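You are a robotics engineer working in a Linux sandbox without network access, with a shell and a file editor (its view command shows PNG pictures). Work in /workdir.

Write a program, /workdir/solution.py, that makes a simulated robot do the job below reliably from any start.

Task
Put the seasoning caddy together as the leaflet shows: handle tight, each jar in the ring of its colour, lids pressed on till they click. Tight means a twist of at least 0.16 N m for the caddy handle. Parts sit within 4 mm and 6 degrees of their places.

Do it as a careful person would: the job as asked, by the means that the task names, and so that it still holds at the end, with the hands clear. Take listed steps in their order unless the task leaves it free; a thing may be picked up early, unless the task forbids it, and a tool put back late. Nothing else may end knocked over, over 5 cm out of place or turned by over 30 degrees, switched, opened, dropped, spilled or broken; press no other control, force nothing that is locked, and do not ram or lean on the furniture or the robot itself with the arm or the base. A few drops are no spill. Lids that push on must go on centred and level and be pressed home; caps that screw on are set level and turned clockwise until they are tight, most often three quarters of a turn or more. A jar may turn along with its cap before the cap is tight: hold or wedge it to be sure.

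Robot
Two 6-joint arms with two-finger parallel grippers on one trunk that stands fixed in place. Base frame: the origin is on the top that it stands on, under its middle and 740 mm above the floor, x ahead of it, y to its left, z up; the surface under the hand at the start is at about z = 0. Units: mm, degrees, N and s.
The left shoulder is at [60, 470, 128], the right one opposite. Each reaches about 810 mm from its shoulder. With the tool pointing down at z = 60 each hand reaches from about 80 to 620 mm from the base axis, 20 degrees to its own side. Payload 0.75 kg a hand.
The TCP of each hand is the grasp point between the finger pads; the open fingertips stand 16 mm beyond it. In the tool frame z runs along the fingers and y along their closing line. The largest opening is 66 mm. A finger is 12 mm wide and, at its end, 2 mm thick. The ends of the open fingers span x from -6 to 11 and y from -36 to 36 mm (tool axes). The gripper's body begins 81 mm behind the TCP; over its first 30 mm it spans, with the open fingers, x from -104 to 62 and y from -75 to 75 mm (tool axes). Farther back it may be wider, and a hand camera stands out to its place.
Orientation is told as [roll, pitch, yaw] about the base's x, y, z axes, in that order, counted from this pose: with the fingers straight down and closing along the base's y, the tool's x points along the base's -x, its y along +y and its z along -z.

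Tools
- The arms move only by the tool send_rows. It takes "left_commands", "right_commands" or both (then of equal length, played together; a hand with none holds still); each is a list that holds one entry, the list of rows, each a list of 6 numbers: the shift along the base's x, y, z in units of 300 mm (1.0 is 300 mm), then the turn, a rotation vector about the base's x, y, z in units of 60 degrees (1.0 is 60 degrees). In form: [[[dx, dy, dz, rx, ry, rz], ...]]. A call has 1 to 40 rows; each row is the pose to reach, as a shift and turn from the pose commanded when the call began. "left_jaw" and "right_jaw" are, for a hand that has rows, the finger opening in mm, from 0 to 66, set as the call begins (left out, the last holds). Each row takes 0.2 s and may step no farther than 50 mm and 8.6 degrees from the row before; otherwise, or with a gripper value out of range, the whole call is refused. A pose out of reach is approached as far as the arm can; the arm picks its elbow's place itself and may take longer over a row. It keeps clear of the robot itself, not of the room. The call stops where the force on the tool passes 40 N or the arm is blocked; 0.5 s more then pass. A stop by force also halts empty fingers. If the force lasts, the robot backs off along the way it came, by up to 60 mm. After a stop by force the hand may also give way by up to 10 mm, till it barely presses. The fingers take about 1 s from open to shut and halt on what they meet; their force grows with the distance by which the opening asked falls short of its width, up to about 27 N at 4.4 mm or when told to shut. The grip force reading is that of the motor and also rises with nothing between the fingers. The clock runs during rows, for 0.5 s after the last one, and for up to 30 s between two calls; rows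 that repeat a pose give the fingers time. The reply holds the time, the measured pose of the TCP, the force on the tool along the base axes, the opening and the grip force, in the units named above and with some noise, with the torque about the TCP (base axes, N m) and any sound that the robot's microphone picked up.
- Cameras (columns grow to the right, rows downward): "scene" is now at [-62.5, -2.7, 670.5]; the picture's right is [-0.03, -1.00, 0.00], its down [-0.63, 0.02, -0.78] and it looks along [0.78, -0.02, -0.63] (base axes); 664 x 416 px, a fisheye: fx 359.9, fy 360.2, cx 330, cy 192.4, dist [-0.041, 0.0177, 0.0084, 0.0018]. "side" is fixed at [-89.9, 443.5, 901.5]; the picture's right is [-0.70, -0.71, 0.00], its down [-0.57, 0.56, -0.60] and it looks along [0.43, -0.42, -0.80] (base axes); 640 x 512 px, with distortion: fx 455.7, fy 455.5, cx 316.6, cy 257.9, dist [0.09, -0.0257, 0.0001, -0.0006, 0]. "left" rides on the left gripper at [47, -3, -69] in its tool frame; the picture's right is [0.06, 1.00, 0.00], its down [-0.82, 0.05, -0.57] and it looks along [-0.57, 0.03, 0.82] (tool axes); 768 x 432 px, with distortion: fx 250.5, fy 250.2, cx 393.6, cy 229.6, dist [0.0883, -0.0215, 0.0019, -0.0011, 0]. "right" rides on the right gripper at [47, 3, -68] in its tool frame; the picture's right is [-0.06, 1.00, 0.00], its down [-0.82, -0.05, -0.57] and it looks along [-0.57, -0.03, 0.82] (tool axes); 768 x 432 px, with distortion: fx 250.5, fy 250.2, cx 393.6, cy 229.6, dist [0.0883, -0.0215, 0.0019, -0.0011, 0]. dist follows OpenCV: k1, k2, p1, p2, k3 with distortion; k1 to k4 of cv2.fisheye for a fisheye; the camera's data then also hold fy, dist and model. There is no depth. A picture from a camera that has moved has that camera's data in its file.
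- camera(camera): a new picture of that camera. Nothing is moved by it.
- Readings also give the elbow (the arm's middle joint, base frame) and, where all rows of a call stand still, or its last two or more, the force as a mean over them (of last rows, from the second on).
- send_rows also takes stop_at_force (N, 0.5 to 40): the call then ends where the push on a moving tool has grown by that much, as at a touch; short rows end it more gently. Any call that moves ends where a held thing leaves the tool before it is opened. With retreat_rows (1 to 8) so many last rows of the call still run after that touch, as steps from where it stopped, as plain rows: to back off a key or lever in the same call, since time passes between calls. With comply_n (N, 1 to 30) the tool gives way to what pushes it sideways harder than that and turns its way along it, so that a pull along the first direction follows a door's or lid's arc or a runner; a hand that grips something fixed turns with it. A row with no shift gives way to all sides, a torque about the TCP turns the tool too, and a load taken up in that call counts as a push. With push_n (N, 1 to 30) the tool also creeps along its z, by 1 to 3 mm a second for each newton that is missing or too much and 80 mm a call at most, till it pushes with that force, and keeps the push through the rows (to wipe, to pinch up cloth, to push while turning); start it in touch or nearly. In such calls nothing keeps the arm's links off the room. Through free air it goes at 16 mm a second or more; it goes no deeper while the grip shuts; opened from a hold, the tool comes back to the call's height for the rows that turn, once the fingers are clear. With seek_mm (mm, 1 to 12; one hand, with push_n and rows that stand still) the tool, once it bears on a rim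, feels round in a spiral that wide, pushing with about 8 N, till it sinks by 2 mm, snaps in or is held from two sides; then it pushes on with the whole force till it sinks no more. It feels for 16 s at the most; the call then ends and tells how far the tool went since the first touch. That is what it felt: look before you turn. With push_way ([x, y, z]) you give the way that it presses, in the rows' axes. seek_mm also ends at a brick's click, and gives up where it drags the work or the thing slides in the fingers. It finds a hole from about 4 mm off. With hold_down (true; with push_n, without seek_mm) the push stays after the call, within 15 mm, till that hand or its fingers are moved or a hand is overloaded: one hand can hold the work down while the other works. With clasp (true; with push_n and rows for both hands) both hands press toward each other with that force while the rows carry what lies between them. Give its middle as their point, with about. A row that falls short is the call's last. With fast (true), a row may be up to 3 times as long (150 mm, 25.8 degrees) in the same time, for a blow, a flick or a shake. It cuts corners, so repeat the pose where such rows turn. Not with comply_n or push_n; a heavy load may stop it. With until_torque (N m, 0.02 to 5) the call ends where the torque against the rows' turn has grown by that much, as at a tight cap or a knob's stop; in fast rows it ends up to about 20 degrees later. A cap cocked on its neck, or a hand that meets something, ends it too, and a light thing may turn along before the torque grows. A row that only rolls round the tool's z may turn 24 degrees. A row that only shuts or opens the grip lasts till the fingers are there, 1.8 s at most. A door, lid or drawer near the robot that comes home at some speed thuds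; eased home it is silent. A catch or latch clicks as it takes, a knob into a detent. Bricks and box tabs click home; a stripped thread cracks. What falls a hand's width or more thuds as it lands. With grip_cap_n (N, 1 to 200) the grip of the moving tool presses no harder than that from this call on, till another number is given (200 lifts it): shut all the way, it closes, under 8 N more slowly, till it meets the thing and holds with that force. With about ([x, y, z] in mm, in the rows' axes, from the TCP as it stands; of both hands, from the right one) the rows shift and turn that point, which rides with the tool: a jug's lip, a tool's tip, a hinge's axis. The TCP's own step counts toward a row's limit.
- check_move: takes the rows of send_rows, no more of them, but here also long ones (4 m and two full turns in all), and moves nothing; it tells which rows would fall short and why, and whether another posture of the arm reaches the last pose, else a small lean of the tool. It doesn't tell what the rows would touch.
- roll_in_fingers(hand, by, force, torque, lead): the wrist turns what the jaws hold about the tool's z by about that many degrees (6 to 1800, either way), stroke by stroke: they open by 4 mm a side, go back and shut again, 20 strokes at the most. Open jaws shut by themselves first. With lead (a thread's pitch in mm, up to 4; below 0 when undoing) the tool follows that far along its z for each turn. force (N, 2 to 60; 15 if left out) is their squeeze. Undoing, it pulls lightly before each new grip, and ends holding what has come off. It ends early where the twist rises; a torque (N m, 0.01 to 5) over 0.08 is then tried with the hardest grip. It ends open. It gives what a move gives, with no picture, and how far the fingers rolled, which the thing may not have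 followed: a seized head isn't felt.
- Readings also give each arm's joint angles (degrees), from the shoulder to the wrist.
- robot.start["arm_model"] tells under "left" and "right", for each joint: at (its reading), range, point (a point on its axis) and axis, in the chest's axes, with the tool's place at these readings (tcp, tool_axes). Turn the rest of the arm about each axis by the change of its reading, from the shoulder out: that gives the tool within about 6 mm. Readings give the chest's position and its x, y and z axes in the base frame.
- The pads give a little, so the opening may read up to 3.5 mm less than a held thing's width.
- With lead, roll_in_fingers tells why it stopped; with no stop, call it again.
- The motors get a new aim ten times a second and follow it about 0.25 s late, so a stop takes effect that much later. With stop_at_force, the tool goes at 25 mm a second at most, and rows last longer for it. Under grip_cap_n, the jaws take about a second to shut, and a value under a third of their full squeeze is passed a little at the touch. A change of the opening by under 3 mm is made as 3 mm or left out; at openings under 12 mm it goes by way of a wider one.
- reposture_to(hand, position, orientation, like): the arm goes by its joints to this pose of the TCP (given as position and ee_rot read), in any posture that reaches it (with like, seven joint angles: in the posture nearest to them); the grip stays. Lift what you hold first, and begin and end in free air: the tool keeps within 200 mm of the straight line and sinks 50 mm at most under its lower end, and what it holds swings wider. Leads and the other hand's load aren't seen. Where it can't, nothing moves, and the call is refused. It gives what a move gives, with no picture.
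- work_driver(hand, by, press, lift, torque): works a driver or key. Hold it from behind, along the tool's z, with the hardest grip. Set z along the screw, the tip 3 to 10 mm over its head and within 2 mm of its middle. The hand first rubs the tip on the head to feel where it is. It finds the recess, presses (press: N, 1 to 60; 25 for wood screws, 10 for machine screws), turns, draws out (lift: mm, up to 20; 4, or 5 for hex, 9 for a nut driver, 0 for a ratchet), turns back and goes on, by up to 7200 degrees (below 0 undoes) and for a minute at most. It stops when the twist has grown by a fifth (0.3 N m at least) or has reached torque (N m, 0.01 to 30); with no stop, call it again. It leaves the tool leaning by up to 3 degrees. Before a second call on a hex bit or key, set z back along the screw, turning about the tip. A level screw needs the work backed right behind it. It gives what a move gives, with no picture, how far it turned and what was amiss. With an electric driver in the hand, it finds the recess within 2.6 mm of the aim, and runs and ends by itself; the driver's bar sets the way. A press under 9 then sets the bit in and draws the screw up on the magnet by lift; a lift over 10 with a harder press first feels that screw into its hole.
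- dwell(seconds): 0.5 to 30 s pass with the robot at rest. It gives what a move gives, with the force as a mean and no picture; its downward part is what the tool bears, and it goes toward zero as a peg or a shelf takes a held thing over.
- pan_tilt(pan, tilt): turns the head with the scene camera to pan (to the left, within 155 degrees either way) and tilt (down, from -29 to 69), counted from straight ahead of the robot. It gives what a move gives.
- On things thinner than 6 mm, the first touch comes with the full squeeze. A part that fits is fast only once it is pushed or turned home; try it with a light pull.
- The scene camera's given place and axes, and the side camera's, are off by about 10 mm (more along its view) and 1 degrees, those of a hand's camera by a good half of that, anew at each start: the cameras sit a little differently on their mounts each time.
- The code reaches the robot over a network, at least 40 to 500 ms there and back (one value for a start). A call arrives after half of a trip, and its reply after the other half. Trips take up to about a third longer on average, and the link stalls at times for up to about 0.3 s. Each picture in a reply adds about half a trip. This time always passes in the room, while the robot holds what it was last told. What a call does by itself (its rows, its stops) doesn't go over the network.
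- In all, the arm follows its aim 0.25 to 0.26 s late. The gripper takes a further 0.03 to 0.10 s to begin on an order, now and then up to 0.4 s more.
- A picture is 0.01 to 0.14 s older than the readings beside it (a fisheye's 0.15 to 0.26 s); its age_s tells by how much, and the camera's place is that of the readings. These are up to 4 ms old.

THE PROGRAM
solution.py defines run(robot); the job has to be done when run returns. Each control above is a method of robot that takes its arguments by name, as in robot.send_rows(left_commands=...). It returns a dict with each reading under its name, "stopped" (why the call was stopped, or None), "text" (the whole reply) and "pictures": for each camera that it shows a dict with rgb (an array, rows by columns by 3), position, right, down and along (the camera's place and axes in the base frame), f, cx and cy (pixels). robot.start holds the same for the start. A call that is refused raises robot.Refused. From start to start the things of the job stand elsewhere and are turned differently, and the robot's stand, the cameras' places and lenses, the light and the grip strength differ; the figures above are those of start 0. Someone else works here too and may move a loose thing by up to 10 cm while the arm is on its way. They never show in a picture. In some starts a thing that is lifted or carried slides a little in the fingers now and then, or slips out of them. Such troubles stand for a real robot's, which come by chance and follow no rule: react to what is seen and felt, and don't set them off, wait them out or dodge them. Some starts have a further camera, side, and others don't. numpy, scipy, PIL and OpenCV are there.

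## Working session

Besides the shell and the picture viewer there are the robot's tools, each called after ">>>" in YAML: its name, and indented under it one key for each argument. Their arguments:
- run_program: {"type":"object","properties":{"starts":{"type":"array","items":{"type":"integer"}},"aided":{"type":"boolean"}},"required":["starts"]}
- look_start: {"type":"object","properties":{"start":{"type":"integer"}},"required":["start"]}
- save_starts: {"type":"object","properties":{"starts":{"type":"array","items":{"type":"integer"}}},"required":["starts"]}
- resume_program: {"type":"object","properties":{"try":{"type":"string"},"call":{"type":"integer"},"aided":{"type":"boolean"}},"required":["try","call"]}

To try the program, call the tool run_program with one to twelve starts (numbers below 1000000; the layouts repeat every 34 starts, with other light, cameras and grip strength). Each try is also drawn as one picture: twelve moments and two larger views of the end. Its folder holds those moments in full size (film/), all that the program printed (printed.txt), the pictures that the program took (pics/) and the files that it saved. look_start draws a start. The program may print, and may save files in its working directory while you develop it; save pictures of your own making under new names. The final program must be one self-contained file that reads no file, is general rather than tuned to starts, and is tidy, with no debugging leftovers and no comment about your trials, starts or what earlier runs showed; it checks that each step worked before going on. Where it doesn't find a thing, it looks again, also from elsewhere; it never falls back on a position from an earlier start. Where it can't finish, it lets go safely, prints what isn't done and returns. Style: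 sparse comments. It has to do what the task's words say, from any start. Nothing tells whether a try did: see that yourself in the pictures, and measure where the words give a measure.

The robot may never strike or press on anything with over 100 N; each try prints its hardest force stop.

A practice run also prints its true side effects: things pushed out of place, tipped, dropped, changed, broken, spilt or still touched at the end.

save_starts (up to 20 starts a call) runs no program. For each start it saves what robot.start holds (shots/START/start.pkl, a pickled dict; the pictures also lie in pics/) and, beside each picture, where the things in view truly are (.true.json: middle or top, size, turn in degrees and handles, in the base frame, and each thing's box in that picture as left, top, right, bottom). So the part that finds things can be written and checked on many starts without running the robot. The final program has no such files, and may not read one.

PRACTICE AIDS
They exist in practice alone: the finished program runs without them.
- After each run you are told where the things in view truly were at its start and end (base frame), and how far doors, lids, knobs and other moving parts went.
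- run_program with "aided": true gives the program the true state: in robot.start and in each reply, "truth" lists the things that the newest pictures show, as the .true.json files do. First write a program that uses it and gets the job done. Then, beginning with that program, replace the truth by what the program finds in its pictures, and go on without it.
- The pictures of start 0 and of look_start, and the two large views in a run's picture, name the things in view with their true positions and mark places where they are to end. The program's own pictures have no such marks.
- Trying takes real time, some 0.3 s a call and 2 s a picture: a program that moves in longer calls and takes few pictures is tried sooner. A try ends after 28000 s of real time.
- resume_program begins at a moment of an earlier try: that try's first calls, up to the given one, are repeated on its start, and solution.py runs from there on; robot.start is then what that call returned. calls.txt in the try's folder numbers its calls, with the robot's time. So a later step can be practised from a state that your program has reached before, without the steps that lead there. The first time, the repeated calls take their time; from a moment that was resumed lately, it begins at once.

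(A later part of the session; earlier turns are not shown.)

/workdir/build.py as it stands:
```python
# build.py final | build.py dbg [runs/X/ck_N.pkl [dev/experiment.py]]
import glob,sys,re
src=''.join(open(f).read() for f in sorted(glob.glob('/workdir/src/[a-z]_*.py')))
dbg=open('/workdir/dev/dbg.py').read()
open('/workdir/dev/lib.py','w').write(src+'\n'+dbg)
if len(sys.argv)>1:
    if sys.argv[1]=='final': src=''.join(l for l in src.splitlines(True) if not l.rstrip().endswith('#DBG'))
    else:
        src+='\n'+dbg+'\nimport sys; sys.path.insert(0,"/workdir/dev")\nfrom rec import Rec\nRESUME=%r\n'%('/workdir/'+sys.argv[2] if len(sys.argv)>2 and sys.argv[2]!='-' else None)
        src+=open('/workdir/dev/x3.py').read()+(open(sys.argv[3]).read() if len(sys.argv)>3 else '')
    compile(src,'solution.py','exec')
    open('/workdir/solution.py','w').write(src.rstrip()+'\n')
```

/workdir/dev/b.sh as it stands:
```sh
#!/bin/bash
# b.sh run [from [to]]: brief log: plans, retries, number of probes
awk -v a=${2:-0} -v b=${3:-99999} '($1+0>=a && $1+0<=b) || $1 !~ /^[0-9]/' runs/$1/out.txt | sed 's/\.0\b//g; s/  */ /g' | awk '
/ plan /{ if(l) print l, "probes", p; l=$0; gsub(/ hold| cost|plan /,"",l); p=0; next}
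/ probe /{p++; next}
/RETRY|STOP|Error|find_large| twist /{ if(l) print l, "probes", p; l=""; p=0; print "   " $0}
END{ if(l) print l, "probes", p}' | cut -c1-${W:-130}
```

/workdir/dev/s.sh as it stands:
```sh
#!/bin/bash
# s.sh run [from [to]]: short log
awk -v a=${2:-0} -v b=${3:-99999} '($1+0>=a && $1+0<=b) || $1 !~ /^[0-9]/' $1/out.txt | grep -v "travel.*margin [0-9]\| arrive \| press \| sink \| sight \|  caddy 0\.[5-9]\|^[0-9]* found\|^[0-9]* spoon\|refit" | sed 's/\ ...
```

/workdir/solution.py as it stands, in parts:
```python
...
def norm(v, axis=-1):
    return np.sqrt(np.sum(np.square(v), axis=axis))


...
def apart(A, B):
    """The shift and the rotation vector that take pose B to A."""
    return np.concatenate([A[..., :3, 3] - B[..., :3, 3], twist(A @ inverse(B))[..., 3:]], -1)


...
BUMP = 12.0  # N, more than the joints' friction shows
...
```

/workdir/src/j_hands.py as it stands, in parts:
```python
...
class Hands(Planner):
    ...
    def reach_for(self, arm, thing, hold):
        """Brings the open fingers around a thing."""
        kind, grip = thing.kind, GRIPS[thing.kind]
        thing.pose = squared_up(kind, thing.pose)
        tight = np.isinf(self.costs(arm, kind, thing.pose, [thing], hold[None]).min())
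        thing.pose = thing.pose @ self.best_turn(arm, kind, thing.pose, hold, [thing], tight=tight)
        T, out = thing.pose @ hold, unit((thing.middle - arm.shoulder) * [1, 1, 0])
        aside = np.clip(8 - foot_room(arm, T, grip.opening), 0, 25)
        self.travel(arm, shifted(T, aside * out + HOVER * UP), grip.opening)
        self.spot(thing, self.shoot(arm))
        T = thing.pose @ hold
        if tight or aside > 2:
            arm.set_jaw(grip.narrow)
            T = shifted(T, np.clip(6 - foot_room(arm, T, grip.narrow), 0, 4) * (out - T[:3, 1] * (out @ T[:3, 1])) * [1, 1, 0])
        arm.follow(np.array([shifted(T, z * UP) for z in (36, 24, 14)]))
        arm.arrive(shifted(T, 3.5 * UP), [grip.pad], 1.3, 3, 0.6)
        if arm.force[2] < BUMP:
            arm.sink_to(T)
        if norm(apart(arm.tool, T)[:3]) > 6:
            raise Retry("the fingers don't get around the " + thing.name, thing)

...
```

```bash
cd /workdir && python3 - <<'E'
p='src/j_hands.py'; s=open(p).read()
a="        if norm(apart(arm.tool, T)[:3]) > 6:\n"
assert a in s
s=s.replace(a,"        if norm(apart(arm.tool, T)[:3]) > 6 or arm.force[2] > BUMP:\n")
open(p,'w').write(s)
E
python3 build.py dbg && tail -30 solution.py && cat src/i_scout.py
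```

```text
    return _U(open(path,'rb')).load()
TNAME={'base':'caddy base','plate':'holder plate','spacer':'spacer','handle':'handle','jar':' jar','lid':'lid','spoon':'spoon'}
def versus(kind,M):
    t=DBG.get('truth')
    if not t: return ''
    t=t['things'] if isinstance(t,dict) else t
    c=carry(M,[0,0,(kind.low[2]+kind.high[2])/2]); t=[x for x in t if x['name'].endswith(TNAME[kind.name])]
    if not t: return 'T?'
    x=min(t,key=lambda x:norm(c-x['centre']))
    return 'T'+_fmt(c-x['centre'])+f" tilt {lean_of(M):.0f}/{x['tilt']}"+(f" yaw {wrap(yaw_of(M)-x['yaw'],90):.1f}" if kind.name in('base','plate','spoon') else '')

import sys; sys.path.insert(0,"/workdir/dev")
from rec import Rec
RESUME=None
_run=run
def run(robot):
    import traceback
    robot=Rec(robot); DBG.update(out=open('out.txt','w'),arm=open('arm.txt','w'),robot=robot)
    try:
        if RESUME:
            robot.n=int(RESUME.split('_')[-1][:-4]); job=restore(RESUME)
            if 'experiment' in globals(): experiment(job,robot)
            else:
                try: job.work()
                except (GiveUp,Retry) as why: print('Stop:',why); dbg('STOP',why)
                finally: job.wind_up()
        else: _run(robot)
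    except Exception:
        dbg(traceback.format_exc()); print(traceback.format_exc()[-300:])
    import resource; dbg('mem',resource.getrusage(0).ru_maxrss//1024,'cpu',resource.getrusage(0).ru_utime)
class Scout(Cell):
    """Calibrates the arms, finds the things and keeps track of them."""

    LOOSE = [JAR] * 4 + [LID] * 4 + [SPACER] * 4 + [HANDLE] + [SPOON] * 4

    def glance(self, pan, tilt):
        """Rough places of the plate, the base and the leaflet, from the head."""
        self.robot.pan_tilt(pan=pan, tilt=tilt)
        self.robot.dwell(seconds=0.5)
        head = View(self.robot.camera(camera="scene")["pictures"]["scene"])
        yaws = range(-45, 45, 6)
        score, plate = find_board(PLATE, [flat(0, 0, z, a) for a in yaws for z in (26, 46)], [head], patch((160, 480), (-480, 480), 80))
        spots = patch((160, 480), (-480, 480), 10)
        spots = spots[norm(spots[:, :2] - plate[:2, 3]) > 170]
        red = np.nan_to_num(head.tint(spots[:, None] + grid(80, 20) + BOARD_TOP * UP)[..., 0])
        spot = spots[np.minimum(red, np.percentile(red, 95)).mean(1).argmax()]
        base = find_board(BASE, [flat(0, 0, plate[2, 3] - 36, a) for a in yaws], [head], [spot])[1]
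        leaflet = find_board(LEAFLET, [flat(0, 0, 0, a) @ LEAFLET_LEAN for a in (-4, 0, 4)], [head], patch((460, 540), (-320, 320), 80))[1]
        dbg('glance', score, plate[:3, 3], base[:3, 3], (leaflet @ inverse(LEAFLET_LEAN))[:3, 3])  #DBG
        if score < 0.35:
            raise Retry("the plate is not to be seen")
        self.plate = Thing(PLATE, flat(*plate[:2, 3], MAT_TOP + 26, yaw_of(plate)))
        self.base = Thing(BASE, flat(*base[:2, 3], 0, yaw_of(base)))
        self.things = self.all_of(TRUNK, ARM_FOOT) + [self.plate, self.base]
        self.set_room(shifted(leaflet, [-20, 0, 0]), base[1, 3] + 25)

    def set_room(self, leaflet, middle):
        """Places the leaflet, and the walls about the table's middle."""
        self.things = [thing for thing in self.things if thing.kind not in (LEAFLET, WALLS)]
        self.things += [Thing(LEAFLET, leaflet), Thing(WALLS, flat((leaflet @ inverse(LEAFLET_LEAN))[0, 3], middle))]
        self.table = (80, 620), (middle - 620, middle + 600)

    def sight(self, view, thing, wide=False):
        """Enters a view of the plate or the base into the calibration."""
        M = self.rig.place_of(thing.mark)
        points = carry(M, 80 * np.c_[np.r_[CORNERS, SIDES], np.zeros(8)])
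        view.unmask()
        self.rig.forget(view, thing.mark)
        local = carry(inverse(view.pose), points)
        if view.sees(view.pixels(local)).sum() < 3 or local[:, 2].min() < 50 or norm(local).mean() > 420:
            return False
        if wide:
            turns = [M @ flat(0, 0, z, a) for a in range(-12, 13, 4) for z in (-12, 0, 12)]
            M = search(thing.kind.shape, turns, [view], grid(66, 3), 2.5)[1]
        fit = Fit(thing.kind.shape, M, [view], [20, 20, 20, 5, 5, 5], (9, 7, 5, 3, 2, 1.5) if wide else (4, 3, 2, 1.5))
        if wide: dbg('sight', view.arm.side, thing.name, fit.share, fit.count)  #DBG
        if fit.share > (0.65 if thing is self.plate else 0.5):
            self.rig.add(view, thing.mark, fit)
            return True
        return False

    def refit(self, views):
        for _ in range(2):
            for view, thing in itertools.product(views, (self.plate, self.base)):
                self.sight(view, thing)
            self.rig.solve()
        for thing in (self.plate, self.base):
            thing.pose = self.rig.place_of(thing.mark)
        dbg('refit', np.sort(self.rig.strain)[::-1].round(), self.arms[0].errors, self.arms[1].errors)  #DBG

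    def calibrate(self):
        """Each hand looks at the plate and at the base with its wrist turned in many ways."""
        self.rig, views = Rig(self.arms), []
        for thing in (self.plate, self.base):
            thing.mark = self.rig.mark(thing.pose)
        for arm in sorted(self.arms, key=lambda arm: norm(arm.shoulder - self.plate.pose[:3, 3])):
            good = 0
            for thing, count in zip(sorted((self.plate, self.base), key=lambda thing: norm(arm.shoulder - thing.pose[:3, 3])), (5, 2)):
                middle = self.rig.place_of(thing.mark)[:3, 3]
                T = np.concatenate([self.vantages(arm, middle, distance, (-30, -10, 10, 28)) for distance in (250, 300)])
                for goal in spread_out(arm, T, count):
                    self.travel(arm, goal, 66)
                    views.append(self.shoot(arm))
                    if self.sight(views[-1], thing, wide=True):
                        self.rig.solve()
                        good += 1
            if good < 3:
                raise Retry("too few good views to calibrate the " + arm.side + " hand")
        self.refit(views)
        if np.median(self.rig.strain) > 30:
            raise Retry("the views of the plate and the base don't agree")
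        return views

    def survey(self, nudge=0.0):
        """Pictures of the whole table."""
        views = []
        for arm in sorted(self.arms, key=lambda arm: arm.parked):
            for row, out in enumerate((40, 250, 460)):
                for x in (170, 330, 490)[::(-1) ** row]:
                    target = np.array([x, self.base.pose[1, 3] + np.sign(arm.shoulder[1]) * (out + nudge), 0])
                    views += self.look(target, 270, (nudge, nudge), [arm])
        return views

    def fill_in(self, views):
        """Adds views of the places that fewer than two of these show."""
        spots, views = patch(*self.table, 30) + 30 * UP, list(views)
        spots = spots[(gaps(self.all_of(WALLS, LEAFLET, ARM_FOOT, TRUNK), spots) > 15) & (tops(self.things, spots) <= MAT_TOP) & (spots[:, 0] < 570)]
        for _ in range(8):
            spots = spots[np.sum([shows(view, spots) for view in views], 0) < 2]
            crowd = norm(spots[:, None] - spots) < 90
            if not len(spots) or crowd.sum(1).max() < 3:
                break
            crowd = crowd[crowd.sum(1).argmax()]
            new = self.look(spots[crowd].mean(0) * [1, 1, 0], 290, 60 * SIDES[len(views) % 4])
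            dbg('fill in', len(spots), spots[crowd].mean(0), len(new))  #DBG
            views, spots = views + new, spots if new and shows(new[0], spots[crowd]).any() else spots[~crowd]
        return views

    def take_stock(self):
        """Finds everything that the job needs."""
        for arm in self.arms[::-1]:
            self.park(arm)
        for pan, tilt in ((0, 58), (12, 50), (-12, 50)):
            try:
                self.glance(pan, tilt)
                views = self.calibrate()
                break
            except Retry as why:
                dbg('RETRY', why)  #DBG
                for arm in self.arms:
                    arm.errors = np.zeros(18)
                    self.park(arm)
        else:
            raise GiveUp("the plate and the base were not found")
        self.floor = 135.0
        views += self.survey()
        self.refit(views)
        self.find_fixtures(views)
        self.read_plate(views)
        self.find_missing(self.fill_in(views))
        self.find_all(*self.LOOSE)
        self.floor = 85.0

    def find_fixtures(self, views):
        turns = [flat(0, 0, 0, a) for a in range(-12, 13, 4)]
        mat = find_board(MAT, turns, views, grid(80, 80) + self.plate.pose[:3, 3] * [1, 1, 0])[1]
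        spots = [spot for spot in patch((360, 520), (-560, 480), 80) if norm(spot - mat[:3, 3]) > 280]
        score, rack = find_board(RACK, turns, views, spots)
        if score < 0.3:
            raise GiveUp("the spoons' rack was not found")
        leaflet = find_board(LEAFLET, [self.all_of(LEAFLET)[0].pose], views, [np.array([20, 0, 0])])[1]
        self.set_room(leaflet, rack[1, 3] + 285)
        self.rack = Thing(RACK, rack)
        self.things += [Thing(MAT, mat), self.rack]

    def read_plate(self, views):
        """Turns the plate's frame so that the orange ring has its place in the leaflet, and notes the rings' colours."""
        best = watchers(views, self.plate.pose[:3, 3], [], 6)
        tints = [mean_tint(best, carry(self.plate.pose, circle(30.5, 0, *ring)[:, :3])) for ring in RINGS]
        colours = [COLOURS[i] for i in match_colours(np.array(tints), RING_TINTS)]
        quarters = colours.index("orange") - 1
        self.plate.pose = self.plate.pose @ flat(0, 0, 0, 90 * quarters)
        self.rings = dict(zip(np.roll(colours, -quarters), RINGS))
        self.base.pose = self.base.pose @ flat(0, 0, 0, -90 * round((yaw_of(self.base.pose) + 90) / 90))
        dbg('plate', yaw_of(self.plate.pose), 'base', yaw_of(self.base.pose), list(map(str, self.rings)))  #DBG

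    def missing(self):
        kinds = list(self.LOOSE)
        for thing in self.all_of(*kinds):
            kinds.remove(thing.kind)
        return kinds

    def occupant(self, kind, seat):
        """The thing of this kind that stands on a seat, well or badly."""
        return next((thing for thing in self.all_of(kind) if norm(thing.middle - carry(seat.pose, kind.middle)) < 20), None)

    def look_on(self, seat, kind, views):
        """The thing of this kind that these views show on a seat, if any."""
        best = watchers(views, carry(seat.pose, (kind.high[2] - 2) * UP), self.things, 5)
        if best:
            score, M = examine(kind, [seat.pose], best, 4)
            if kind is SPOON:
                turned = examine(kind, seat.pose @ pose(spin(2, np.arange(15, 360, 15))), best, 4, guesses=3)
                score, M = turned if turned[0] > score + 0.06 else (score, M)
            dbg('seated', kind.name, score, apart(M, seat.pose), versus(kind, M))  #DBG
            if score > (0.24 if kind is SPOON else 0.4):
                return M

    def find_missing(self, views, bounds=None):
        """Enters the loose things that these views show and that aren't known yet."""
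        for seat in [Seat(self.rack, flat(*hole, MAT_TOP, 180)) for hole in RACK_HOLES]:
            M = self.look_on(seat, SPOON, views) if SPOON in self.missing() and not self.occupant(SPOON, seat) else None
            if M is not None:
                self.things.append(Thing(SPOON, M))
                self.things[-1].seat = seat
        found = hunt([kind for kind in self.missing() if kind is not SPOON], views, *(bounds or self.table), self.things)
        jars = [thing for thing in found if thing.kind is JAR]
        free = [i for i, colour in enumerate(COLOURS) if colour not in [jar.colour for jar in self.all_of(JAR)]]
        for jar, i in zip(jars, match_colours(np.array([jar.tint for jar in jars]).reshape(-1, 2), FILL_TINTS[free])):
            jar.colour = COLOURS[free[i]]
        for thing in found: dbg('found', thing.name, getattr(thing, 'colour', ''), thing.score, thing.middle, lean_of(thing.pose))  #DBG
        self.things += found

    def look_about(self, middle):
        return [view for aside in ((-90, 0), (50, 90), (50, -90)) for view in self.look(middle * [1, 1, 0], 280, aside)]

    def find_near(self, middle, views):
        self.find_missing(views, [np.clip([at - 150, at + 150], *ends) for at, ends in zip(middle, self.table)])

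    def find_again(self, thing):
        """Looks for a thing that isn't where it was thought to be: on its seat, then near that place."""
        views = self.look_about(thing.middle)
        self.things.remove(thing)
        M = self.look_on(thing.seat, thing.kind, views) if thing.seat and thing.seat.on else None
        if M is None:
            return self.find_near(thing.middle, views)
        thing.pose = M
        self.things.append(thing)

    def find_all(self, *kinds):
        if SPOON in kinds and SPOON in self.missing():
            self.find_near(self.rack.pose[:3, 3], self.look_about(self.rack.pose[:3, 3]))
        for nudge in (50, -50):
            if set(kinds) & set(self.missing()):
                self.find_missing(self.fill_in(self.survey(nudge)))

    def move_caddy(self, M):
        """Notes a new pose of the base; what is built on it goes along."""
        change = levelled(M @ inverse(self.base.pose))
        for thing in self.things:
            if thing.done or thing is self.base:
                thing.pose = change @ thing.pose

    def caddy(self):
        """The board that shows best where the caddy is, and its look."""
        shown, loads = self.plate if self.plate.done else self.base, [arm.load for arm in self.arms]
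        things = [thing for thing in self.all_of(*self.LOOSE) if thing not in loads and norm(thing.middle - shown.pose[:3, 3]) < 200]
        return shown, Pile(shown, LABELS * self.plate.done, things)

    def find_large(self, thing):
        """Looks anew for the loose plate or for the caddy."""
        loose = thing is self.plate and not thing.done
        shown, shape = (thing, PLATE.shape) if loose else self.caddy()
        views = self.look_about(shown.pose[:3, 3])
        turns = [shown.pose @ flat(0, 0, 0, a) for a in range(-42, 45, 6)]
        score, M = find_board(Kind(shown.name, shape, shown.kind.solids), turns, views, grid(80, 80))
        dbg('find_large', shown.name, score, apart(M, shown.pose))  #DBG
        if score < 0.4:
            raise Retry("the " + shown.name + " is not to be seen", thing)
        if loose:
            shown.pose = M
        else:
            self.move_caddy(M @ inverse(shown.pose) @ self.base.pose)


def spread_out(arm, T, count):
    """Some of these poses that differ most at the wrist, in the order of its roll."""
    if not len(T):
        return T
    q = arm.joints(T)[:, 3:] * [1, 1, 0.25]
    picks = [np.argmax(norm(q - q.mean(0)))]
    while len(picks) < min(count, len(T)):
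        picks.append(np.argmax(norm(q[:, None] - q[picks]).min(1)))
    return T[sorted(picks, key=lambda i: -q[i, 2] * np.sign(arm.q[5]))]
```

>>> run_program:
  starts: [132,129,116,102,103,104,105,106]
  aided: true

```text
start 132: the program ran to its end; ended at 972 s after 652 calls; force stops 0; side effects: none; picture: runs/036_start132/film.png
truly, at the start (base frame, mm): caddy base middle [285.0, -18.0, 31.0], turned 89.0 degrees; brass spacer middle [180.0, 336.0, 13.0], turned -175.0 degrees; brass spacer middle [320.0, 421.0, 8.0], turned 5.0 degrees; brass spacer middle [198.0, 395.0, 13.0], turned 171.0 degrees; brass spacer middle [441.0, 421.0, 13.0], turned -145.0 degrees; jar holder plate middle [333.0, 211.0, 23.0], turned -90.0 degrees; chilli flake jar middle [498.0, -441.0, 33.0], turned 113.0 degrees; seasoning spoon middle [411.0, -222.0, 65.0], turned -90.0 degrees; sugar jar middle [331.0, -286.0, 43.0], turned -90.0 degrees; seasoning spoon middle [411.0, -292.0, 65.0], turned -90.0 degrees; peanut jar middle [358.0, -363.0, 43.0], turned -25.0 degrees; seasoning spoon middle [411.0, -362.0, 65.0], turned -90.0 degrees; green chilli jar middle [516.0, -341.0, 33.0], turned -88.0 degrees; seasoning spoon middle [411.0, -432.0, 65.0], turned -90.0 degrees; caddy handle middle [463.0, 258.0, 17.0], turned -57.0 degrees; jar lid middle [241.0, -181.0, 23.0], turned 88.0 degrees
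truly, at the end (base frame, mm): caddy base middle [284.0, -17.0, 31.0], turned 88.0 degrees; brass spacer middle [366.0, 61.0, 31.0], turned -178.0 degrees; brass spacer middle [207.0, 65.0, 31.0], turned -179.0 degrees; brass spacer middle [202.0, -94.0, 31.0], turned -143.0 degrees; brass spacer middle [362.0, -100.0, 31.0], turned 134.0 degrees; jar holder plate middle [285.0, -17.0, 37.0], turned -92.0 degrees; chilli flake jar middle [244.0, 25.0, 51.0], turned 127.0 degrees; seasoning spoon middle [282.0, -91.0, 73.0], turned -2.0 degrees; sugar jar middle [242.0, -58.0, 51.0], turned -30.0 degrees; seasoning spoon middle [360.0, -19.0, 73.0], turned 89.0 degrees; peanut jar middle [328.0, 25.0, 51.0], turned 34.0 degrees; seasoning spoon middle [287.0, 57.0, 73.0], turned 178.0 degrees; green chilli jar middle [327.0, -59.0, 51.0], turned -77.0 degrees; seasoning spoon middle [212.0, -16.0, 73.0], turned -91.0 degrees; caddy handle middle [284.0, -17.0, 97.0], turned 106.0 degrees; jar lid middle [242.0, -58.0, 91.0], turned 71.0 degrees

start 129: the program ran to its end; ended at 1331 s after 728 calls; force stops 0; side effects: none; picture: runs/036_start129/film.png
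truly, at the start (base frame, mm): caddy base middle [304.0, -16.0, 31.0], turned -81.0 degrees; brass spacer middle [167.0, 387.0, 8.0], turned 92.0 degrees; brass spacer middle [484.0, 167.0, 13.0], turned 76.0 degrees; brass spacer middle [453.0, 84.0, 13.0], turned 74.0 degrees; brass spacer middle [436.0, 254.0, 23.0], turned -137.0 degrees; jar holder plate middle [300.0, 250.0, 23.0], turned 7.0 degrees; chilli flake jar middle [340.0, -192.0, 43.0], turned -90.0 degrees; seasoning spoon middle [420.0, -210.0, 65.0], turned -90.0 degrees; sugar jar middle [340.0, -274.0, 43.0], turned -90.0 degrees; seasoning spoon middle [420.0, -280.0, 65.0], turned -90.0 degrees; peanut jar middle [340.0, -356.0, 43.0], turned -90.0 degrees; seasoning spoon middle [420.0, -350.0, 65.0], turned -90.0 degrees; green chilli jar middle [371.0, -470.0, 43.0], turned 179.0 degrees; seasoning spoon middle [420.0, -420.0, 65.0], turned -90.0 degrees; caddy handle middle [454.0, 347.0, 19.0], turned 21.0 degrees; jar lid middle [215.0, -196.0, 23.0], turned -171.0 degrees
truly, at the end (base frame, mm): caddy base middle [303.0, -16.0, 31.0], turned -83.0 degrees; brass spacer middle [214.0, 54.0, 31.0], turned 102.0 degrees; brass spacer middle [234.0, -106.0, 31.0], turned 38.0 degrees; brass spacer middle [393.0, -86.0, 31.0], turned -21.0 degrees; brass spacer middle [372.0, 74.0, 31.0], turned -159.0 degrees; jar holder plate middle [304.0, -16.0, 37.0], turned -83.0 degrees; chilli flake jar middle [257.0, 21.0, 51.0], turned -98.0 degrees; seasoning spoon middle [378.0, -7.0, 73.0], turned 97.0 degrees; sugar jar middle [267.0, -63.0, 51.0], turned -68.0 degrees; seasoning spoon middle [231.0, -25.0, 73.0], turned -83.0 degrees; peanut jar middle [341.0, 32.0, 51.0], turned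 -22.0 degrees; seasoning spoon middle [295.0, 58.0, 73.0], turned -174.0 degrees; green chilli jar middle [352.0, -51.0, 51.0], turned -129.0 degrees; seasoning spoon middle [313.0, -88.0, 73.0], turned 6.0 degrees; caddy handle middle [303.0, -16.0, 97.0], turned 44.0 degrees; jar lid middle [341.0, 32.0, 91.0], turned 136.0 degrees

start 116: the program ran to its end; ended at 1131 s after 667 calls; force stops 0; side effects: none; picture: runs/036_start116/film.png
truly, at the start (base frame, mm): caddy base middle [300.0, -30.0, 31.0], turned -90.0 degrees; brass spacer middle [136.0, 339.0, 13.0], turned 171.0 degrees; brass spacer middle [478.0, 318.0, 13.0], turned -171.0 degrees; brass spacer middle [174.0, 440.0, 13.0], turned 58.0 degrees; brass spacer middle [462.0, 118.0, 13.0], turned 88.0 degrees; jar holder plate middle [308.0, 205.0, 23.0], turned -95.0 degrees; chilli flake jar middle [361.0, -197.0, 43.0], turned -72.0 degrees; seasoning spoon middle [420.0, -210.0, 65.0], turned -90.0 degrees; sugar jar middle [340.0, -274.0, 43.0], turned -90.0 degrees; seasoning spoon middle [420.0, -280.0, 65.0], turned -90.0 degrees; peanut jar middle [292.0, -358.0, 43.0], turned 105.0 degrees; seasoning spoon middle [420.0, -350.0, 65.0], turned -90.0 degrees; green chilli jar middle [517.0, -344.0, 33.0], turned -140.0 degrees; seasoning spoon middle [420.0, -420.0, 65.0], turned -90.0 degrees; caddy handle middle [332.0, 435.0, 12.0], turned -87.0 degrees; jar lid middle [246.0, -170.0, 23.0], turned 180.0 degrees
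truly, at the end (base frame, mm): caddy base middle [301.0, -31.0, 31.0], turned -91.0 degrees; brass spacer middle [382.0, 48.0, 31.0], turned -177.0 degrees; brass spacer middle [380.0, -112.0, 31.0], turned -144.0 degrees; brass spacer middle [219.0, -110.0, 31.0], turned -79.0 degrees; jar holder plate middle [300.0, -30.0, 37.0], turned -91.0 degrees; chilli flake jar middle [258.0, 13.0, 51.0], turned -74.0 degrees; seasoning spoon middle [374.0, -31.0, 73.0], turned 88.0 degrees; sugar jar middle [257.0, -72.0, 51.0], turned -47.0 degrees; seasoning spoon middle [299.0, -105.0, 73.0], turned -2.0 degrees; peanut jar middle [343.0, 11.0, 51.0], turned -177.0 degrees; seasoning spoon middle [226.0, -30.0, 73.0], turned -92.0 degrees; green chilli jar middle [341.0, -72.0, 51.0], turned -157.0 degrees; seasoning spoon middle [301.0, 45.0, 73.0], turned 178.0 degrees; caddy handle middle [301.0, -31.0, 97.0], turned -68.0 degrees; jar lid middle [257.0, -72.0, 91.0], turned -167.0 degrees; jar lid middle [258.0, 13.0, 91.0], turned 39.0 degrees

start 102: the program ran to its end; ended at 924 s after 576 calls; force stops 0; side effects: none; picture: runs/036_start102/film.png
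truly, at the start (base frame, mm): caddy base middle [329.0, -19.0, 31.0], turned -103.0 degrees; brass spacer middle [136.0, 352.0, 13.0], turned -115.0 degrees; brass spacer middle [497.0, 207.0, 8.0], turned -92.0 degrees; brass spacer middle [501.0, 423.0, 8.0], turned -59.0 degrees; brass spacer middle [451.0, 368.0, 23.0], turned 4.0 degrees; jar holder plate middle [352.0, 246.0, 23.0], turned -93.0 degrees; chilli flake jar middle [340.0, -192.0, 43.0], turned -90.0 degrees; seasoning spoon middle [420.0, -210.0, 65.0], turned -90.0 degrees; sugar jar middle [327.0, -273.0, 43.0], turned 36.0 degrees; seasoning spoon middle [420.0, -280.0, 65.0], turned -90.0 degrees; peanut jar middle [340.0, -356.0, 43.0], turned -90.0 degrees; seasoning spoon middle [420.0, -350.0, 65.0], turned -90.0 degrees; green chilli jar middle [504.0, -393.0, 33.0], turned 79.0 degrees; seasoning spoon middle [420.0, -420.0, 65.0], turned -90.0 degrees; caddy handle middle [554.0, 398.0, 12.0], turned 71.0 degrees; jar lid middle [149.0, -112.0, 13.0], turned 25.0 degrees
truly, at the end (base frame, mm): caddy base middle [326.0, -18.0, 31.0], turned -102.0 degrees; brass spacer middle [422.0, 42.0, 31.0], turned -32.0 degrees; brass spacer middle [265.0, 76.0, 31.0], turned -57.0 degrees; brass spacer middle [231.0, -80.0, 31.0], turned -5.0 degrees; brass spacer middle [388.0, -114.0, 31.0], turned -96.0 degrees; jar holder plate middle [327.0, -18.0, 37.0], turned -103.0 degrees; chilli flake jar middle [243.0, -169.0, 36.0], turned 71.0 degrees; seasoning spoon middle [420.0, -210.0, 65.0], turned -90.0 degrees; sugar jar middle [278.0, -50.0, 51.0], turned -21.0 degrees; seasoning spoon middle [420.0, -280.0, 65.0], turned -90.0 degrees; peanut jar middle [376.0, 13.0, 51.0],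 turned -41.0 degrees; seasoning spoon middle [420.0, -350.0, 65.0], turned -90.0 degrees; green chilli jar middle [359.0, -67.0, 51.0], turned 109.0 degrees; seasoning spoon middle [420.0, -420.0, 65.0], turned -90.0 degrees; caddy handle middle [326.0, -18.0, 97.0], turned -150.0 degrees; jar lid middle [149.0, -112.0, 13.0], turned 25.0 degrees
Can't go on: the jar has slipped out of the fingers
Not done: 1 x jar
Not done: 4 x lid
Not done: 4 x spoon

start 103: the program ran to its end; ended at 1058 s after 655 calls; force stops 0; side effects: none; picture: runs/036_start103/film.png
truly, at the start (base frame, mm): caddy base middle [313.0, -115.0, 31.0], turned -94.0 degrees; brass spacer middle [181.0, 233.0, 8.0], turned 100.0 degrees; brass spacer middle [449.0, 300.0, 23.0], turned -169.0 degrees; brass spacer middle [217.0, 38.0, 23.0], turned 118.0 degrees; brass spacer middle [514.0, 283.0, 13.0], turned -101.0 degrees; jar holder plate middle [367.0, 122.0, 23.0], turned 14.0 degrees; chilli flake jar middle [164.0, -43.0, 33.0], turned -175.0 degrees; seasoning spoon middle [420.0, -310.0, 65.0], turned -90.0 degrees; sugar jar middle [340.0, -374.0, 43.0], turned -90.0 degrees; seasoning spoon middle [420.0, -380.0, 65.0], turned -90.0 degrees; peanut jar middle [340.0, -456.0, 43.0], turned -90.0 degrees; seasoning spoon middle [420.0, -450.0, 65.0], turned -90.0 degrees; green chilli jar middle [202.0, -618.0, 33.0], turned 20.0 degrees; seasoning spoon middle [420.0, -520.0, 65.0], turned -90.0 degrees; caddy handle middle [149.0, 317.0, 12.0], turned 49.0 degrees; jar lid middle [315.0, -294.0, 23.0], turned 144.0 degrees
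truly, at the end (base frame, mm): caddy base middle [313.0, -114.0, 31.0], turned -94.0 degrees; brass spacer middle [239.0, -29.0, 31.0], turned 51.0 degrees; brass spacer middle [227.0, -188.0, 31.0], turned -174.0 degrees; brass spacer middle [387.0, -200.0, 31.0], turned 83.0 degrees; brass spacer middle [400.0, -41.0, 31.0], turned -135.0 degrees; jar holder plate middle [313.0, -115.0, 37.0], turned -94.0 degrees; chilli flake jar middle [273.0, -68.0, 51.0], turned 74.0 degrees; seasoning spoon middle [387.0, -122.0, 73.0], turned 85.0 degrees; sugar jar middle [267.0, -153.0, 51.0], turned -50.0 degrees; seasoning spoon middle [319.0, -40.0, 73.0], turned 176.0 degrees; peanut jar middle [359.0, -76.0, 51.0], turned -20.0 degrees; seasoning spoon middle [307.0, -189.0, 73.0], turned -4.0 degrees; green chilli jar middle [351.0, -160.0, 51.0], turned 135.0 degrees; seasoning spoon middle [238.0, -110.0, 73.0], turned -94.0 degrees; caddy handle middle [313.0, -114.0, 97.0], turned 92.0 degrees; jar lid middle [267.0, -153.0, 91.0], turned 124.0 degrees

start 104: the program ran to its end; ended at 1342 s after 820 calls; force stops 0; side effects: none; picture: runs/036_start104/film.png
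truly, at the start (base frame, mm): caddy base middle [259.0, -134.0, 31.0], turned -92.0 degrees; brass spacer middle [229.0, 233.0, 23.0], turned 41.0 degrees; brass spacer middle [161.0, 20.0, 13.0], turned 18.0 degrees; brass spacer middle [212.0, -23.0, 8.0], turned -1.0 degrees; brass spacer middle [159.0, 315.0, 13.0], turned -58.0 degrees; jar holder plate middle [325.0, 110.0, 23.0], turned -90.0 degrees; chilli flake jar middle [500.0, -430.0, 33.0], turned 58.0 degrees; seasoning spoon middle [420.0, -310.0, 65.0], turned -90.0 degrees; sugar jar middle [358.0, -368.0, 43.0], turned 30.0 degrees; seasoning spoon middle [420.0, -380.0, 65.0], turned -90.0 degrees; peanut jar middle [340.0, -456.0, 43.0], turned -90.0 degrees; seasoning spoon middle [420.0, -450.0, 65.0], turned -90.0 degrees; green chilli jar middle [264.0, -633.0, 33.0], turned 106.0 degrees; seasoning spoon middle [420.0, -520.0, 65.0], turned -90.0 degrees; caddy handle middle [511.0, 241.0, 12.0], turned 45.0 degrees; jar lid middle [177.0, -285.0, 15.0], turned -121.0 degrees
truly, at the end (base frame, mm): caddy base middle [259.0, -136.0, 31.0], turned -92.0 degrees; brass spacer middle [177.0, -212.0, 31.0], turned 38.0 degrees; brass spacer middle [337.0, -218.0, 31.0], turned -15.0 degrees; brass spacer middle [182.0, -53.0, 31.0], turned -169.0 degrees; brass spacer middle [343.0, -59.0, 31.0], turned -32.0 degrees; jar holder plate middle [258.0, -136.0, 37.0], turned -92.0 degrees; chilli flake jar middle [217.0, -93.0, 51.0], turned 114.0 degrees; seasoning spoon middle [255.0, -210.0, 73.0], turned -2.0 degrees; sugar jar middle [214.0, -177.0, 51.0], turned 72.0 degrees; seasoning spoon middle [261.0, -63.0, 73.0], turned 177.0 degrees; peanut jar middle [303.0, -96.0, 51.0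], turned -93.0 degrees; seasoning spoon middle [184.0, -134.0, 73.0], turned -92.0 degrees; green chilli jar middle [298.0, -181.0, 51.0], turned -151.0 degrees; seasoning spoon middle [333.0, -140.0, 73.0], turned 87.0 degrees; caddy handle middle [259.0, -136.0, 97.0], turned 17.0 degrees; jar lid middle [217.0, -93.0, 91.0], turned -92.0 degrees

start 105: the program ran to its end; ended at 1192 s after 679 calls; force stops 0; side effects: none; picture: runs/036_start105/film.png
truly, at the start (base frame, mm): caddy base middle [299.0, 25.0, 31.0], turned -85.0 degrees; brass spacer middle [230.0, 410.0, 23.0], turned 90.0 degrees; brass spacer middle [495.0, 301.0, 13.0], turned -51.0 degrees; brass spacer middle [371.0, 456.0, 13.0], turned 1.0 degrees; brass spacer middle [508.0, 380.0, 13.0], turned 49.0 degrees; jar holder plate middle [279.0, 268.0, 23.0], turned 110.0 degrees; chilli flake jar middle [297.0, -131.0, 43.0], turned 12.0 degrees; seasoning spoon middle [420.0, -160.0, 65.0], turned -90.0 degrees; sugar jar middle [320.0, -215.0, 43.0], turned 115.0 degrees; seasoning spoon middle [420.0, -230.0, 65.0], turned -90.0 degrees; peanut jar middle [283.0, -313.0, 43.0], turned 175.0 degrees; seasoning spoon middle [420.0, -300.0, 65.0], turned -90.0 degrees; green chilli jar middle [373.0, -324.0, 43.0], turned -84.0 degrees; seasoning spoon middle [420.0, -370.0, 65.0], turned -90.0 degrees; caddy handle middle [459.0, 322.0, 19.0], turned -6.0 degrees; jar lid middle [192.0, -136.0, 21.0], turned -60.0 degrees
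truly, at the end (base frame, mm): caddy base middle [300.0, 24.0, 31.0], turned -85.0 degrees; brass spacer middle [386.0, -50.0, 31.0], turned 3.0 degrees; brass spacer middle [227.0, -63.0, 31.0], turned -107.0 degrees; brass spacer middle [213.0, 98.0, 31.0], turned -70.0 degrees; brass spacer middle [373.0, 111.0, 31.0], turned 8.0 degrees; jar holder plate middle [301.0, 25.0, 37.0], turned -85.0 degrees; chilli flake jar middle [254.0, 63.0, 51.0], turned -13.0 degrees; seasoning spoon middle [375.0, 31.0, 73.0], turned 94.0 degrees; sugar jar middle [262.0, -22.0, 51.0], turned 164.0 degrees; seasoning spoon middle [226.0, 18.0, 73.0], turned -85.0 degrees; peanut jar middle [338.0, 71.0, 51.0], turned 44.0 degrees; seasoning spoon middle [294.0, 101.0, 73.0], turned -175.0 degrees; green chilli jar middle [345.0, -13.0, 51.0], turned -79.0 degrees; seasoning spoon middle [307.0, -49.0, 73.0], turned 4.0 degrees; caddy handle middle [300.0, 24.0, 97.0], turned 0.0 degrees; jar lid middle [338.0, 71.0, 91.0], turned -160.0 degrees

start 106: the program ran to its end; ended at 1284 s after 667 calls; force stops 2, the hardest at 41 N; side effects: none; picture: runs/036_start106/film.png
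truly, at the start (base frame, mm): caddy base middle [293.0, 32.0, 31.0], turned -92.0 degrees; brass spacer middle [175.0, 429.0, 8.0], turned 88.0 degrees; brass spacer middle [202.0, 335.0, 23.0], turned -91.0 degrees; brass spacer middle [310.0, 481.0, 8.0], turned 177.0 degrees; brass spacer middle [492.0, 370.0, 13.0], turned -97.0 degrees; jar holder plate middle [317.0, 279.0, 23.0], turned -93.0 degrees; chilli flake jar middle [449.0, -73.0, 38.0], turned 70.0 degrees; seasoning spoon middle [423.0, -152.0, 65.0], turned -82.0 degrees; sugar jar middle [360.0, -220.0, 43.0], turned -32.0 degrees; seasoning spoon middle [434.0, -221.0, 65.0], turned -82.0 degrees; peanut jar middle [366.0, -308.0, 43.0], turned -82.0 degrees; seasoning spoon middle [444.0, -290.0, 65.0], turned -82.0 degrees; green chilli jar middle [432.0, -435.0, 39.0], turned -107.0 degrees; seasoning spoon middle [454.0, -360.0, 65.0], turned -82.0 degrees; caddy handle middle [462.0, 491.0, 12.0], turned 110.0 degrees; jar lid middle [344.0, -132.0, 23.0], turned 79.0 degrees
truly, at the end (base frame, mm): caddy base middle [293.0, 33.0, 31.0], turned -93.0 degrees; brass spacer middle [217.0, 116.0, 31.0], turned 1.0 degrees; brass spacer middle [209.0, -44.0, 31.0], turned -124.0 degrees; brass spacer middle [377.0, 109.0, 31.0], turned 174.0 degrees; brass spacer middle [369.0, -52.0, 31.0], turned -146.0 degrees; jar holder plate middle [291.0, 32.0, 37.0], turned -93.0 degrees; chilli flake jar middle [250.0, 75.0, 51.0], turned -113.0 degrees; seasoning spoon middle [423.0, -152.0, 65.0], turned -82.0 degrees; sugar jar middle [247.0, -6.0, 51.0], turned 23.0 degrees; seasoning spoon middle [434.0, -221.0, 65.0], turned -82.0 degrees; peanut jar middle [335.0, 73.0, 51.0], turned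 19.0 degrees; seasoning spoon middle [444.0, -290.0, 65.0], turned -82.0 degrees; green chilli jar middle [330.0, -8.0, 64.0], turned -76.0 degrees; seasoning spoon middle [454.0, -360.0, 65.0], turned -82.0 degrees; caddy handle middle [293.0, 33.0, 97.0], turned 74.0 degrees; jar lid middle [250.0, 75.0, 91.0], turned 1.0 degrees
Can't go on: there is no room to set down the lid
The left hand: there is no room to set down the lid
Not done: 1 x lid
Not done: 4 x spoon
```

```bash
cd /workdir && dev/b.sh 036_start102 | grep -v 'True probes [12]$' | cut -c1-200; echo ------; dev/b.sh 036_start106 | grep -v 'True probes [12]$' | cut -c1-200
```

```text
135 spacer [492 210 7] 89.38 left 9 22.41 0.00 0.00 to [187 90 8] 90.00 False probes 1
177 handle [547 399 14.1] 89.24 left 0 0.04 139.47 0.00 to [108 285 8.7] 86.00 False probes 0
   184 RETRY the hand was stopped: stopped in row 5 (left hand): the held thing left the tool; the commanded pose is now the measu
   187 RETRY the handle has slipped out of the fingers
   410 twist 5 -116.63 0.07 0.27 [1.8 1.3 5.7]
437 jar [336 -191 43.2] 0.03 right 4 0.00 0.00 0.00 to [290 32.5 18] 0.00 True probes 0
   445 RETRY the hand was stopped: stopped in row 8 (right hand): the held thing left the tool; the commanded pose is now the meas
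   447 RETRY the jar has slipped out of the fingers
480 jar [331 -167 30] 0.01 right 3 1.28 1.14 0.00 to [290 32.8 18.2] 0.00 True probes 0
   492 RETRY a pose is out of reach
   503 RETRY the jar is not where it was thought to be
512 jar [258 -169 37.3] 16.56 right 2 2.57 2.01 0.00 to [290 32.5 17.9] 0.00 True probes 0
   517 RETRY the fingers don't get around the jar
549 jar [258 -172 37.4] 12.63 right 5 3.21 3.01 0.00 to [290 33.1 17.8] 0.00 True probes 0
   554 RETRY the fingers don't get around the jar
563 jar [260 -172 36.1] 15.38 right 6 4.56 4.00 0.00 to [290 33.1 17.8] 0.00 True probes 0
   570 RETRY the hand was stopped: stopped in row 3 (right hand): the held thing left the tool; the commanded pose is now the meas
   572 RETRY the jar has slipped out of the fingers
------
165 spacer [171 427 7.5] 93.72 left 20 28.17 14.85 0.00 to [211 113 18] 0.00 True probes 3
   386 twist 5 -116.67 0.05 0.33 [1.9 -4.5 7.9]
438 jar [447 -74.3 36] 12.03 right 3 0.19 0.02 0.00 to [246 73.8 17.5] 0.00 True probes 0
   449 RETRY a pose is out of reach
507 jar [325 -21.7 50.7] 0.00 left 4 0.00 0.00 0.00 to [326 -13.6 17.4] 0.00 True probes 0
   514 RETRY the fingers missed the jar
588 lid [274 -459 19.9] 17.74 right 3 0.40 0.02 0.00 to [323 -11.1 80.3] 0.00 True probes 4
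   617 RETRY the hand was stopped: stopped in row 2 (right hand): the force on the tool passed its limit at 40 N (the readings are
627 lid [125 -74.6 13.8] 0.00 left 4 0.00 0.00 0.00 to [324 -11.1 80.3] 0.00 True probes 3
   655 RETRY the hand was stopped: stopped in row 2 (left hand): the force on the tool passed its limit at 41 N (the readings are 
   655 RETRY there is no room to set down the lid
   655 RETRY there is no room to set down the lid
   655 RETRY there is no room to set down the lid
   655 RETRY there is no room to set down the lid
   655 RETRY there is no room to set down the lid
   655 RETRY there is no room to set down the lid
```

```bash
cd /workdir && W=190 dev/s.sh runs/036_start102 436 575 | grep -vE 'sink|arrive' | cut -c1-200
```

```text
437 spot jar 0.66 [-0.5 -0.8 0 0 0 0] T[-4 0.8 0] tilt 0/0
437 DONE jar [-0.5 -0.8 0] 480.80 709.60
437 plan jar [336 -191 43.2] 0.03 right hold 4 cost 0.00 0.00 0.00 to [290 32.5 18] 0.00 True
439 spot jar 0.68 [-0.4 -0.7 0.1 0 0 0] T[-4.2 0.3 0.3] tilt 0/0
443 closed 51.90 [0.4 0.4 1.9 0.2 0.2 0.2]
444 bent right [288 33.7 130] 1.78 [0 0 0]
445 RETRY the hand was stopped: stopped in row 8 (right hand): the held thing left the tool; the commanded pose is now the measured one
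447 RETRY the jar has slipped out of the fingers
456 plan jar [502 -393 31.3] 0.01 right hold 3 cost 1.28 1.14 0.00 to [355 -67.4 18] 0.00 True
458 spot jar 0.60 [-0.9 1.6 0.1 0 0 0] T[-2.9 2 -1.6] tilt 0/0
463 closed 51.60 [0.7 0.2 0.7 0.1 0.1 0.1]
466 load 51.60 0.45 157 [0.6 0.4 -1.5 0.2 -0.2 0.1] 0.44 157 [0.7 0.4 -1.5 0.2 -0.2 0.1] T[-4.6 1.1 0.8] tilt 0/0
476 probe [0 0] [0.3 1 -31.3]
480 spot jar 0.75 [0.3 0.9 0 0 0 0] T[-4.4 0.6 0.2] tilt 0/0
480 DONE jar [0.3 0.9 0] 480.80 773.60
480 plan jar [331 -167 30] 0.01 right hold 3 cost 1.28 1.14 0.00 to [290 32.8 18.2] 0.00 True
482 spot jar 0.47 [4.4 1.7 0 0 0 0] T[1.8 -11.6 -20.1] tilt 0/49
488 closed 53.40 [1 0.1 1.1 0 0.1 0.2]
489 bent right [288 34.1 131] 1.80 [0 0 0]
492 load 52.20 0.12 160 [0 0.1 -0.7 -0.6 -1.5 -0.8] 0.20 150 [-0.3 -0.4 -0.1 8.8 -4.4 0.4] alt T[7.6 -4.9 -18.7] tilt 10/50
492 RETRY a pose is out of reach
494 load 52.20 0.17 151 [0.4 -0.1 -0.4 0.1 -0.1 0.3] 0.20 153 [-0.8 -0.4 -1.8 7.4 -3.1 -0.3] T[8.9 -8.6 -15.8] tilt 0/56
499 probe [0 0] [0.8 -0.1 -9.2]
503 spot jar 0.16 [-3.8 5 0 0 0 0] T[12.2 -25 7] tilt 0/90
503 RETRY the jar is not where it was thought to be
512 plan jar [258 -169 37.3] 16.56 right hold 2 cost 2.57 2.01 0.00 to [290 32.5 17.9] 0.00 True
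514 spot jar 0.46 [-2.8 -1.2 0.1 -0.4 -0.3 -1.4] T[-4.6 -5.1 1.4] tilt 17/90
517 RETRY the fingers don't get around the jar
526 plan jar [324 -272 43.3] 0.01 right hold 5 cost 3.28 3.14 0.00 to [273 -49.6 17.9] 0.00 True
528 spot jar 0.68 [-0.1 -0.5 -0.2 0 0 0] T[-3.5 0.6 0.1] tilt 0/0
532 closed 51.60 [-0.3 0 0.7 0 0 -0.2]
535 load 51.60 0.41 173 [0 0.1 -0.3 -0.2 0 0.2] 0.37 192 [-5.8 -0.6 2.8 -0.7 7.6 1.3] T[-5 0.8 0.2] tilt 0/0
545 probe [0 0] [0.3 0.2 -31.6]
549 spot jar 0.77 [0.7 0.2 0 0 0 0] T[-4.8 1.2 -0.2] tilt 0/0
549 DONE jar [0.7 0.2 0] 480.80 879.40
549 plan jar [258 -172 37.4] 12.63 right hold 5 cost 3.21 3.01 0.00 to [290 33.1 17.8] 0.00 True
551 spot jar 0.42 [-0.6 0.7 0.1 1.6 0.3 3] T[-1.7 -7.3 1.5] tilt 12/90
554 RETRY the fingers don't get around the jar
563 plan jar [260 -172 36.1] 15.38 right hold 6 cost 4.56 4.00 0.00 to [290 33.1 17.8] 0.00 True
565 spot jar 0.33 [8.9 -1.4 0 -1.3 0 -3] T[8.7 -7 0.1] tilt 16/90
569 closed 47.10 [4.5 -0.1 -2.8 0.5 0.8 0.3]
570 RETRY the hand was stopped: stopped in row 3 (right hand): the held thing left the tool; the commanded pose is now the measured one
572 RETRY the jar has slipped out of the fingers
```

```bash
cd /workdir && W=190 dev/s.sh runs/036_start106 436 548 | grep -vE 'arrive' | cut -c1-200
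```

```text
438 spot jar 0.37 [-0.5 -7.6 0.1 0 0 0] T[-5.5 -15.7 -13.3] tilt 0/44
438 plan jar [447 -74.3 36] 12.03 right hold 3 cost 0.19 0.02 0.00 to [246 73.8 17.5] 0.00 True
440 spot jar 0.61 [4.5 1.7 -0.3 0.6 -0.9 1.9] T[1.6 -0.1 -2.3] tilt 12/16
444 closed 54.00 [1 0.3 -2.6 0.2 0.2 0.2]
445 bent right [248 70.8 134] 21.23 [0.9 0.8 0.9]
449 load 54.00 0.15 150 [-0.1 0.1 -0.3 0.5 0.2 0.6] 0.44 158 [-1.6 -0.3 -3 -8.7 -2.2 0.2] alt T[-4.8 -2.5 -0.1] tilt 9/12
449 RETRY a pose is out of reach
451 load 54.00 0.49 150 [0.4 -0.2 0.3 -0.9 -1.7 -0.9] 0.51 150 [0.9 -0.2 -0.1 -1.5 -2.4 -1] T[-5.4 -2 -0.3] tilt 2/2
455 probe [0 0] [0.5 1.4 -0.8]
459 spot jar 0.67 [0.4 0 0 0 0 0] T[-5.6 -2 0] tilt 0/0
459 plan jar [354 -223 42.5] 0.04 right hold 4 cost 1.00 1.00 0.00 to [242 -9.6 17.7] 0.00 True
461 spot jar 0.77 [-0.1 0.4 0.3 0 0 0.1] T[-6.2 -2.5 -0.2] tilt 0/0
466 closed 51.30 [-0.3 0.4 0.6 0 -0.2 0.3]
469 load 51.30 0.16 164 [0 0.4 0.2 0.3 1.1 -0.1] 0.49 171 [0.3 0 6.8 0.1 0.5 0] alt T[-5.5 -2.5 -0.1] tilt 1/1
480 probe [0 0] [0.8 0.6 -31]
484 spot jar 0.51 [-0.4 0.4 0 0 0 0] T[-7.6 -2.5 -0.4] tilt 0/0
484 DONE jar [-0.4 0.4 0] 757.60 943.00
484 plan jar [125 -75 33] 0.00 left hold 4 cost 0.00 0.00 0.00 to [246 74 17.6] 0.00 True
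487 spot jar 0.74 [-0.2 0.3 0.3 0 0 0] T[-5.8 -1.7 0.3] tilt 0/0
491 closed 51.60 [-0.1 0.6 1.3 -0.2 0.1 0.5]
494 load 51.60 0.44 167 [0.1 0.2 -0.2 0 0.1 0] 0.44 167 [0.1 0.2 -0.2 0 0 0] T[-5.4 -1.9 -0.3] tilt 1/1
503 probe [0 0] [-1 0.1 -31.1]
507 spot jar 0.72 [-0.9 -0.2 0.1 0 0 0] T[-4.6 -2 -0.5] tilt 0/0
507 DONE jar [-0.9 -0.2 0.1] 986.10 949.80
507 plan jar [325 -21.7 50.7] 0.00 left hold 4 cost 0.00 0.00 0.00 to [326 -13.6 17.4] 0.00 True
509 spot jar 0.44 [-8.8 7.5 -0.1 0 0 -0.1] T[-14.3 -8.2 -13.4] tilt 0/44
514 RETRY the fingers missed the jar
524 seated jar 0.44 [-2.2 3.4 -0.2 0 0 0] T[-6.9 -6.3 -21.7] tilt 0/19
524 DONE jar [-2.2 3.4 -0.2] 1015.60 1019.30
524 plan lid [140 88.2 13] 0.01 left hold 4 cost 0.00 0.00 0.00 to [329 71.3 80.4] 0.00 True
527 spot lid 0.73 [-0.3 -0.1 0.8 0 0 0] T[-204 220 -9.2] tilt 0/0
532 closed 17.30 [0 0.6 -0.1 -0.1 -0.1 0.1]
535 load 17.30 0.67 86 [0 -0.1 -0.6 0.3 0.7 0] 0.69 86 [0.1 0.3 -0.7 1.9 0.4 0.4] T[-15.3 202 96.9] tilt 1/0
542 probe [0 0] [-0.1 -0.5 -2.5]
547 plan lid [338 -135 23.2] 0.01 right hold 3 cost 0.53 0.00 0.00 to [246 74 80.5] 0.00 True
```

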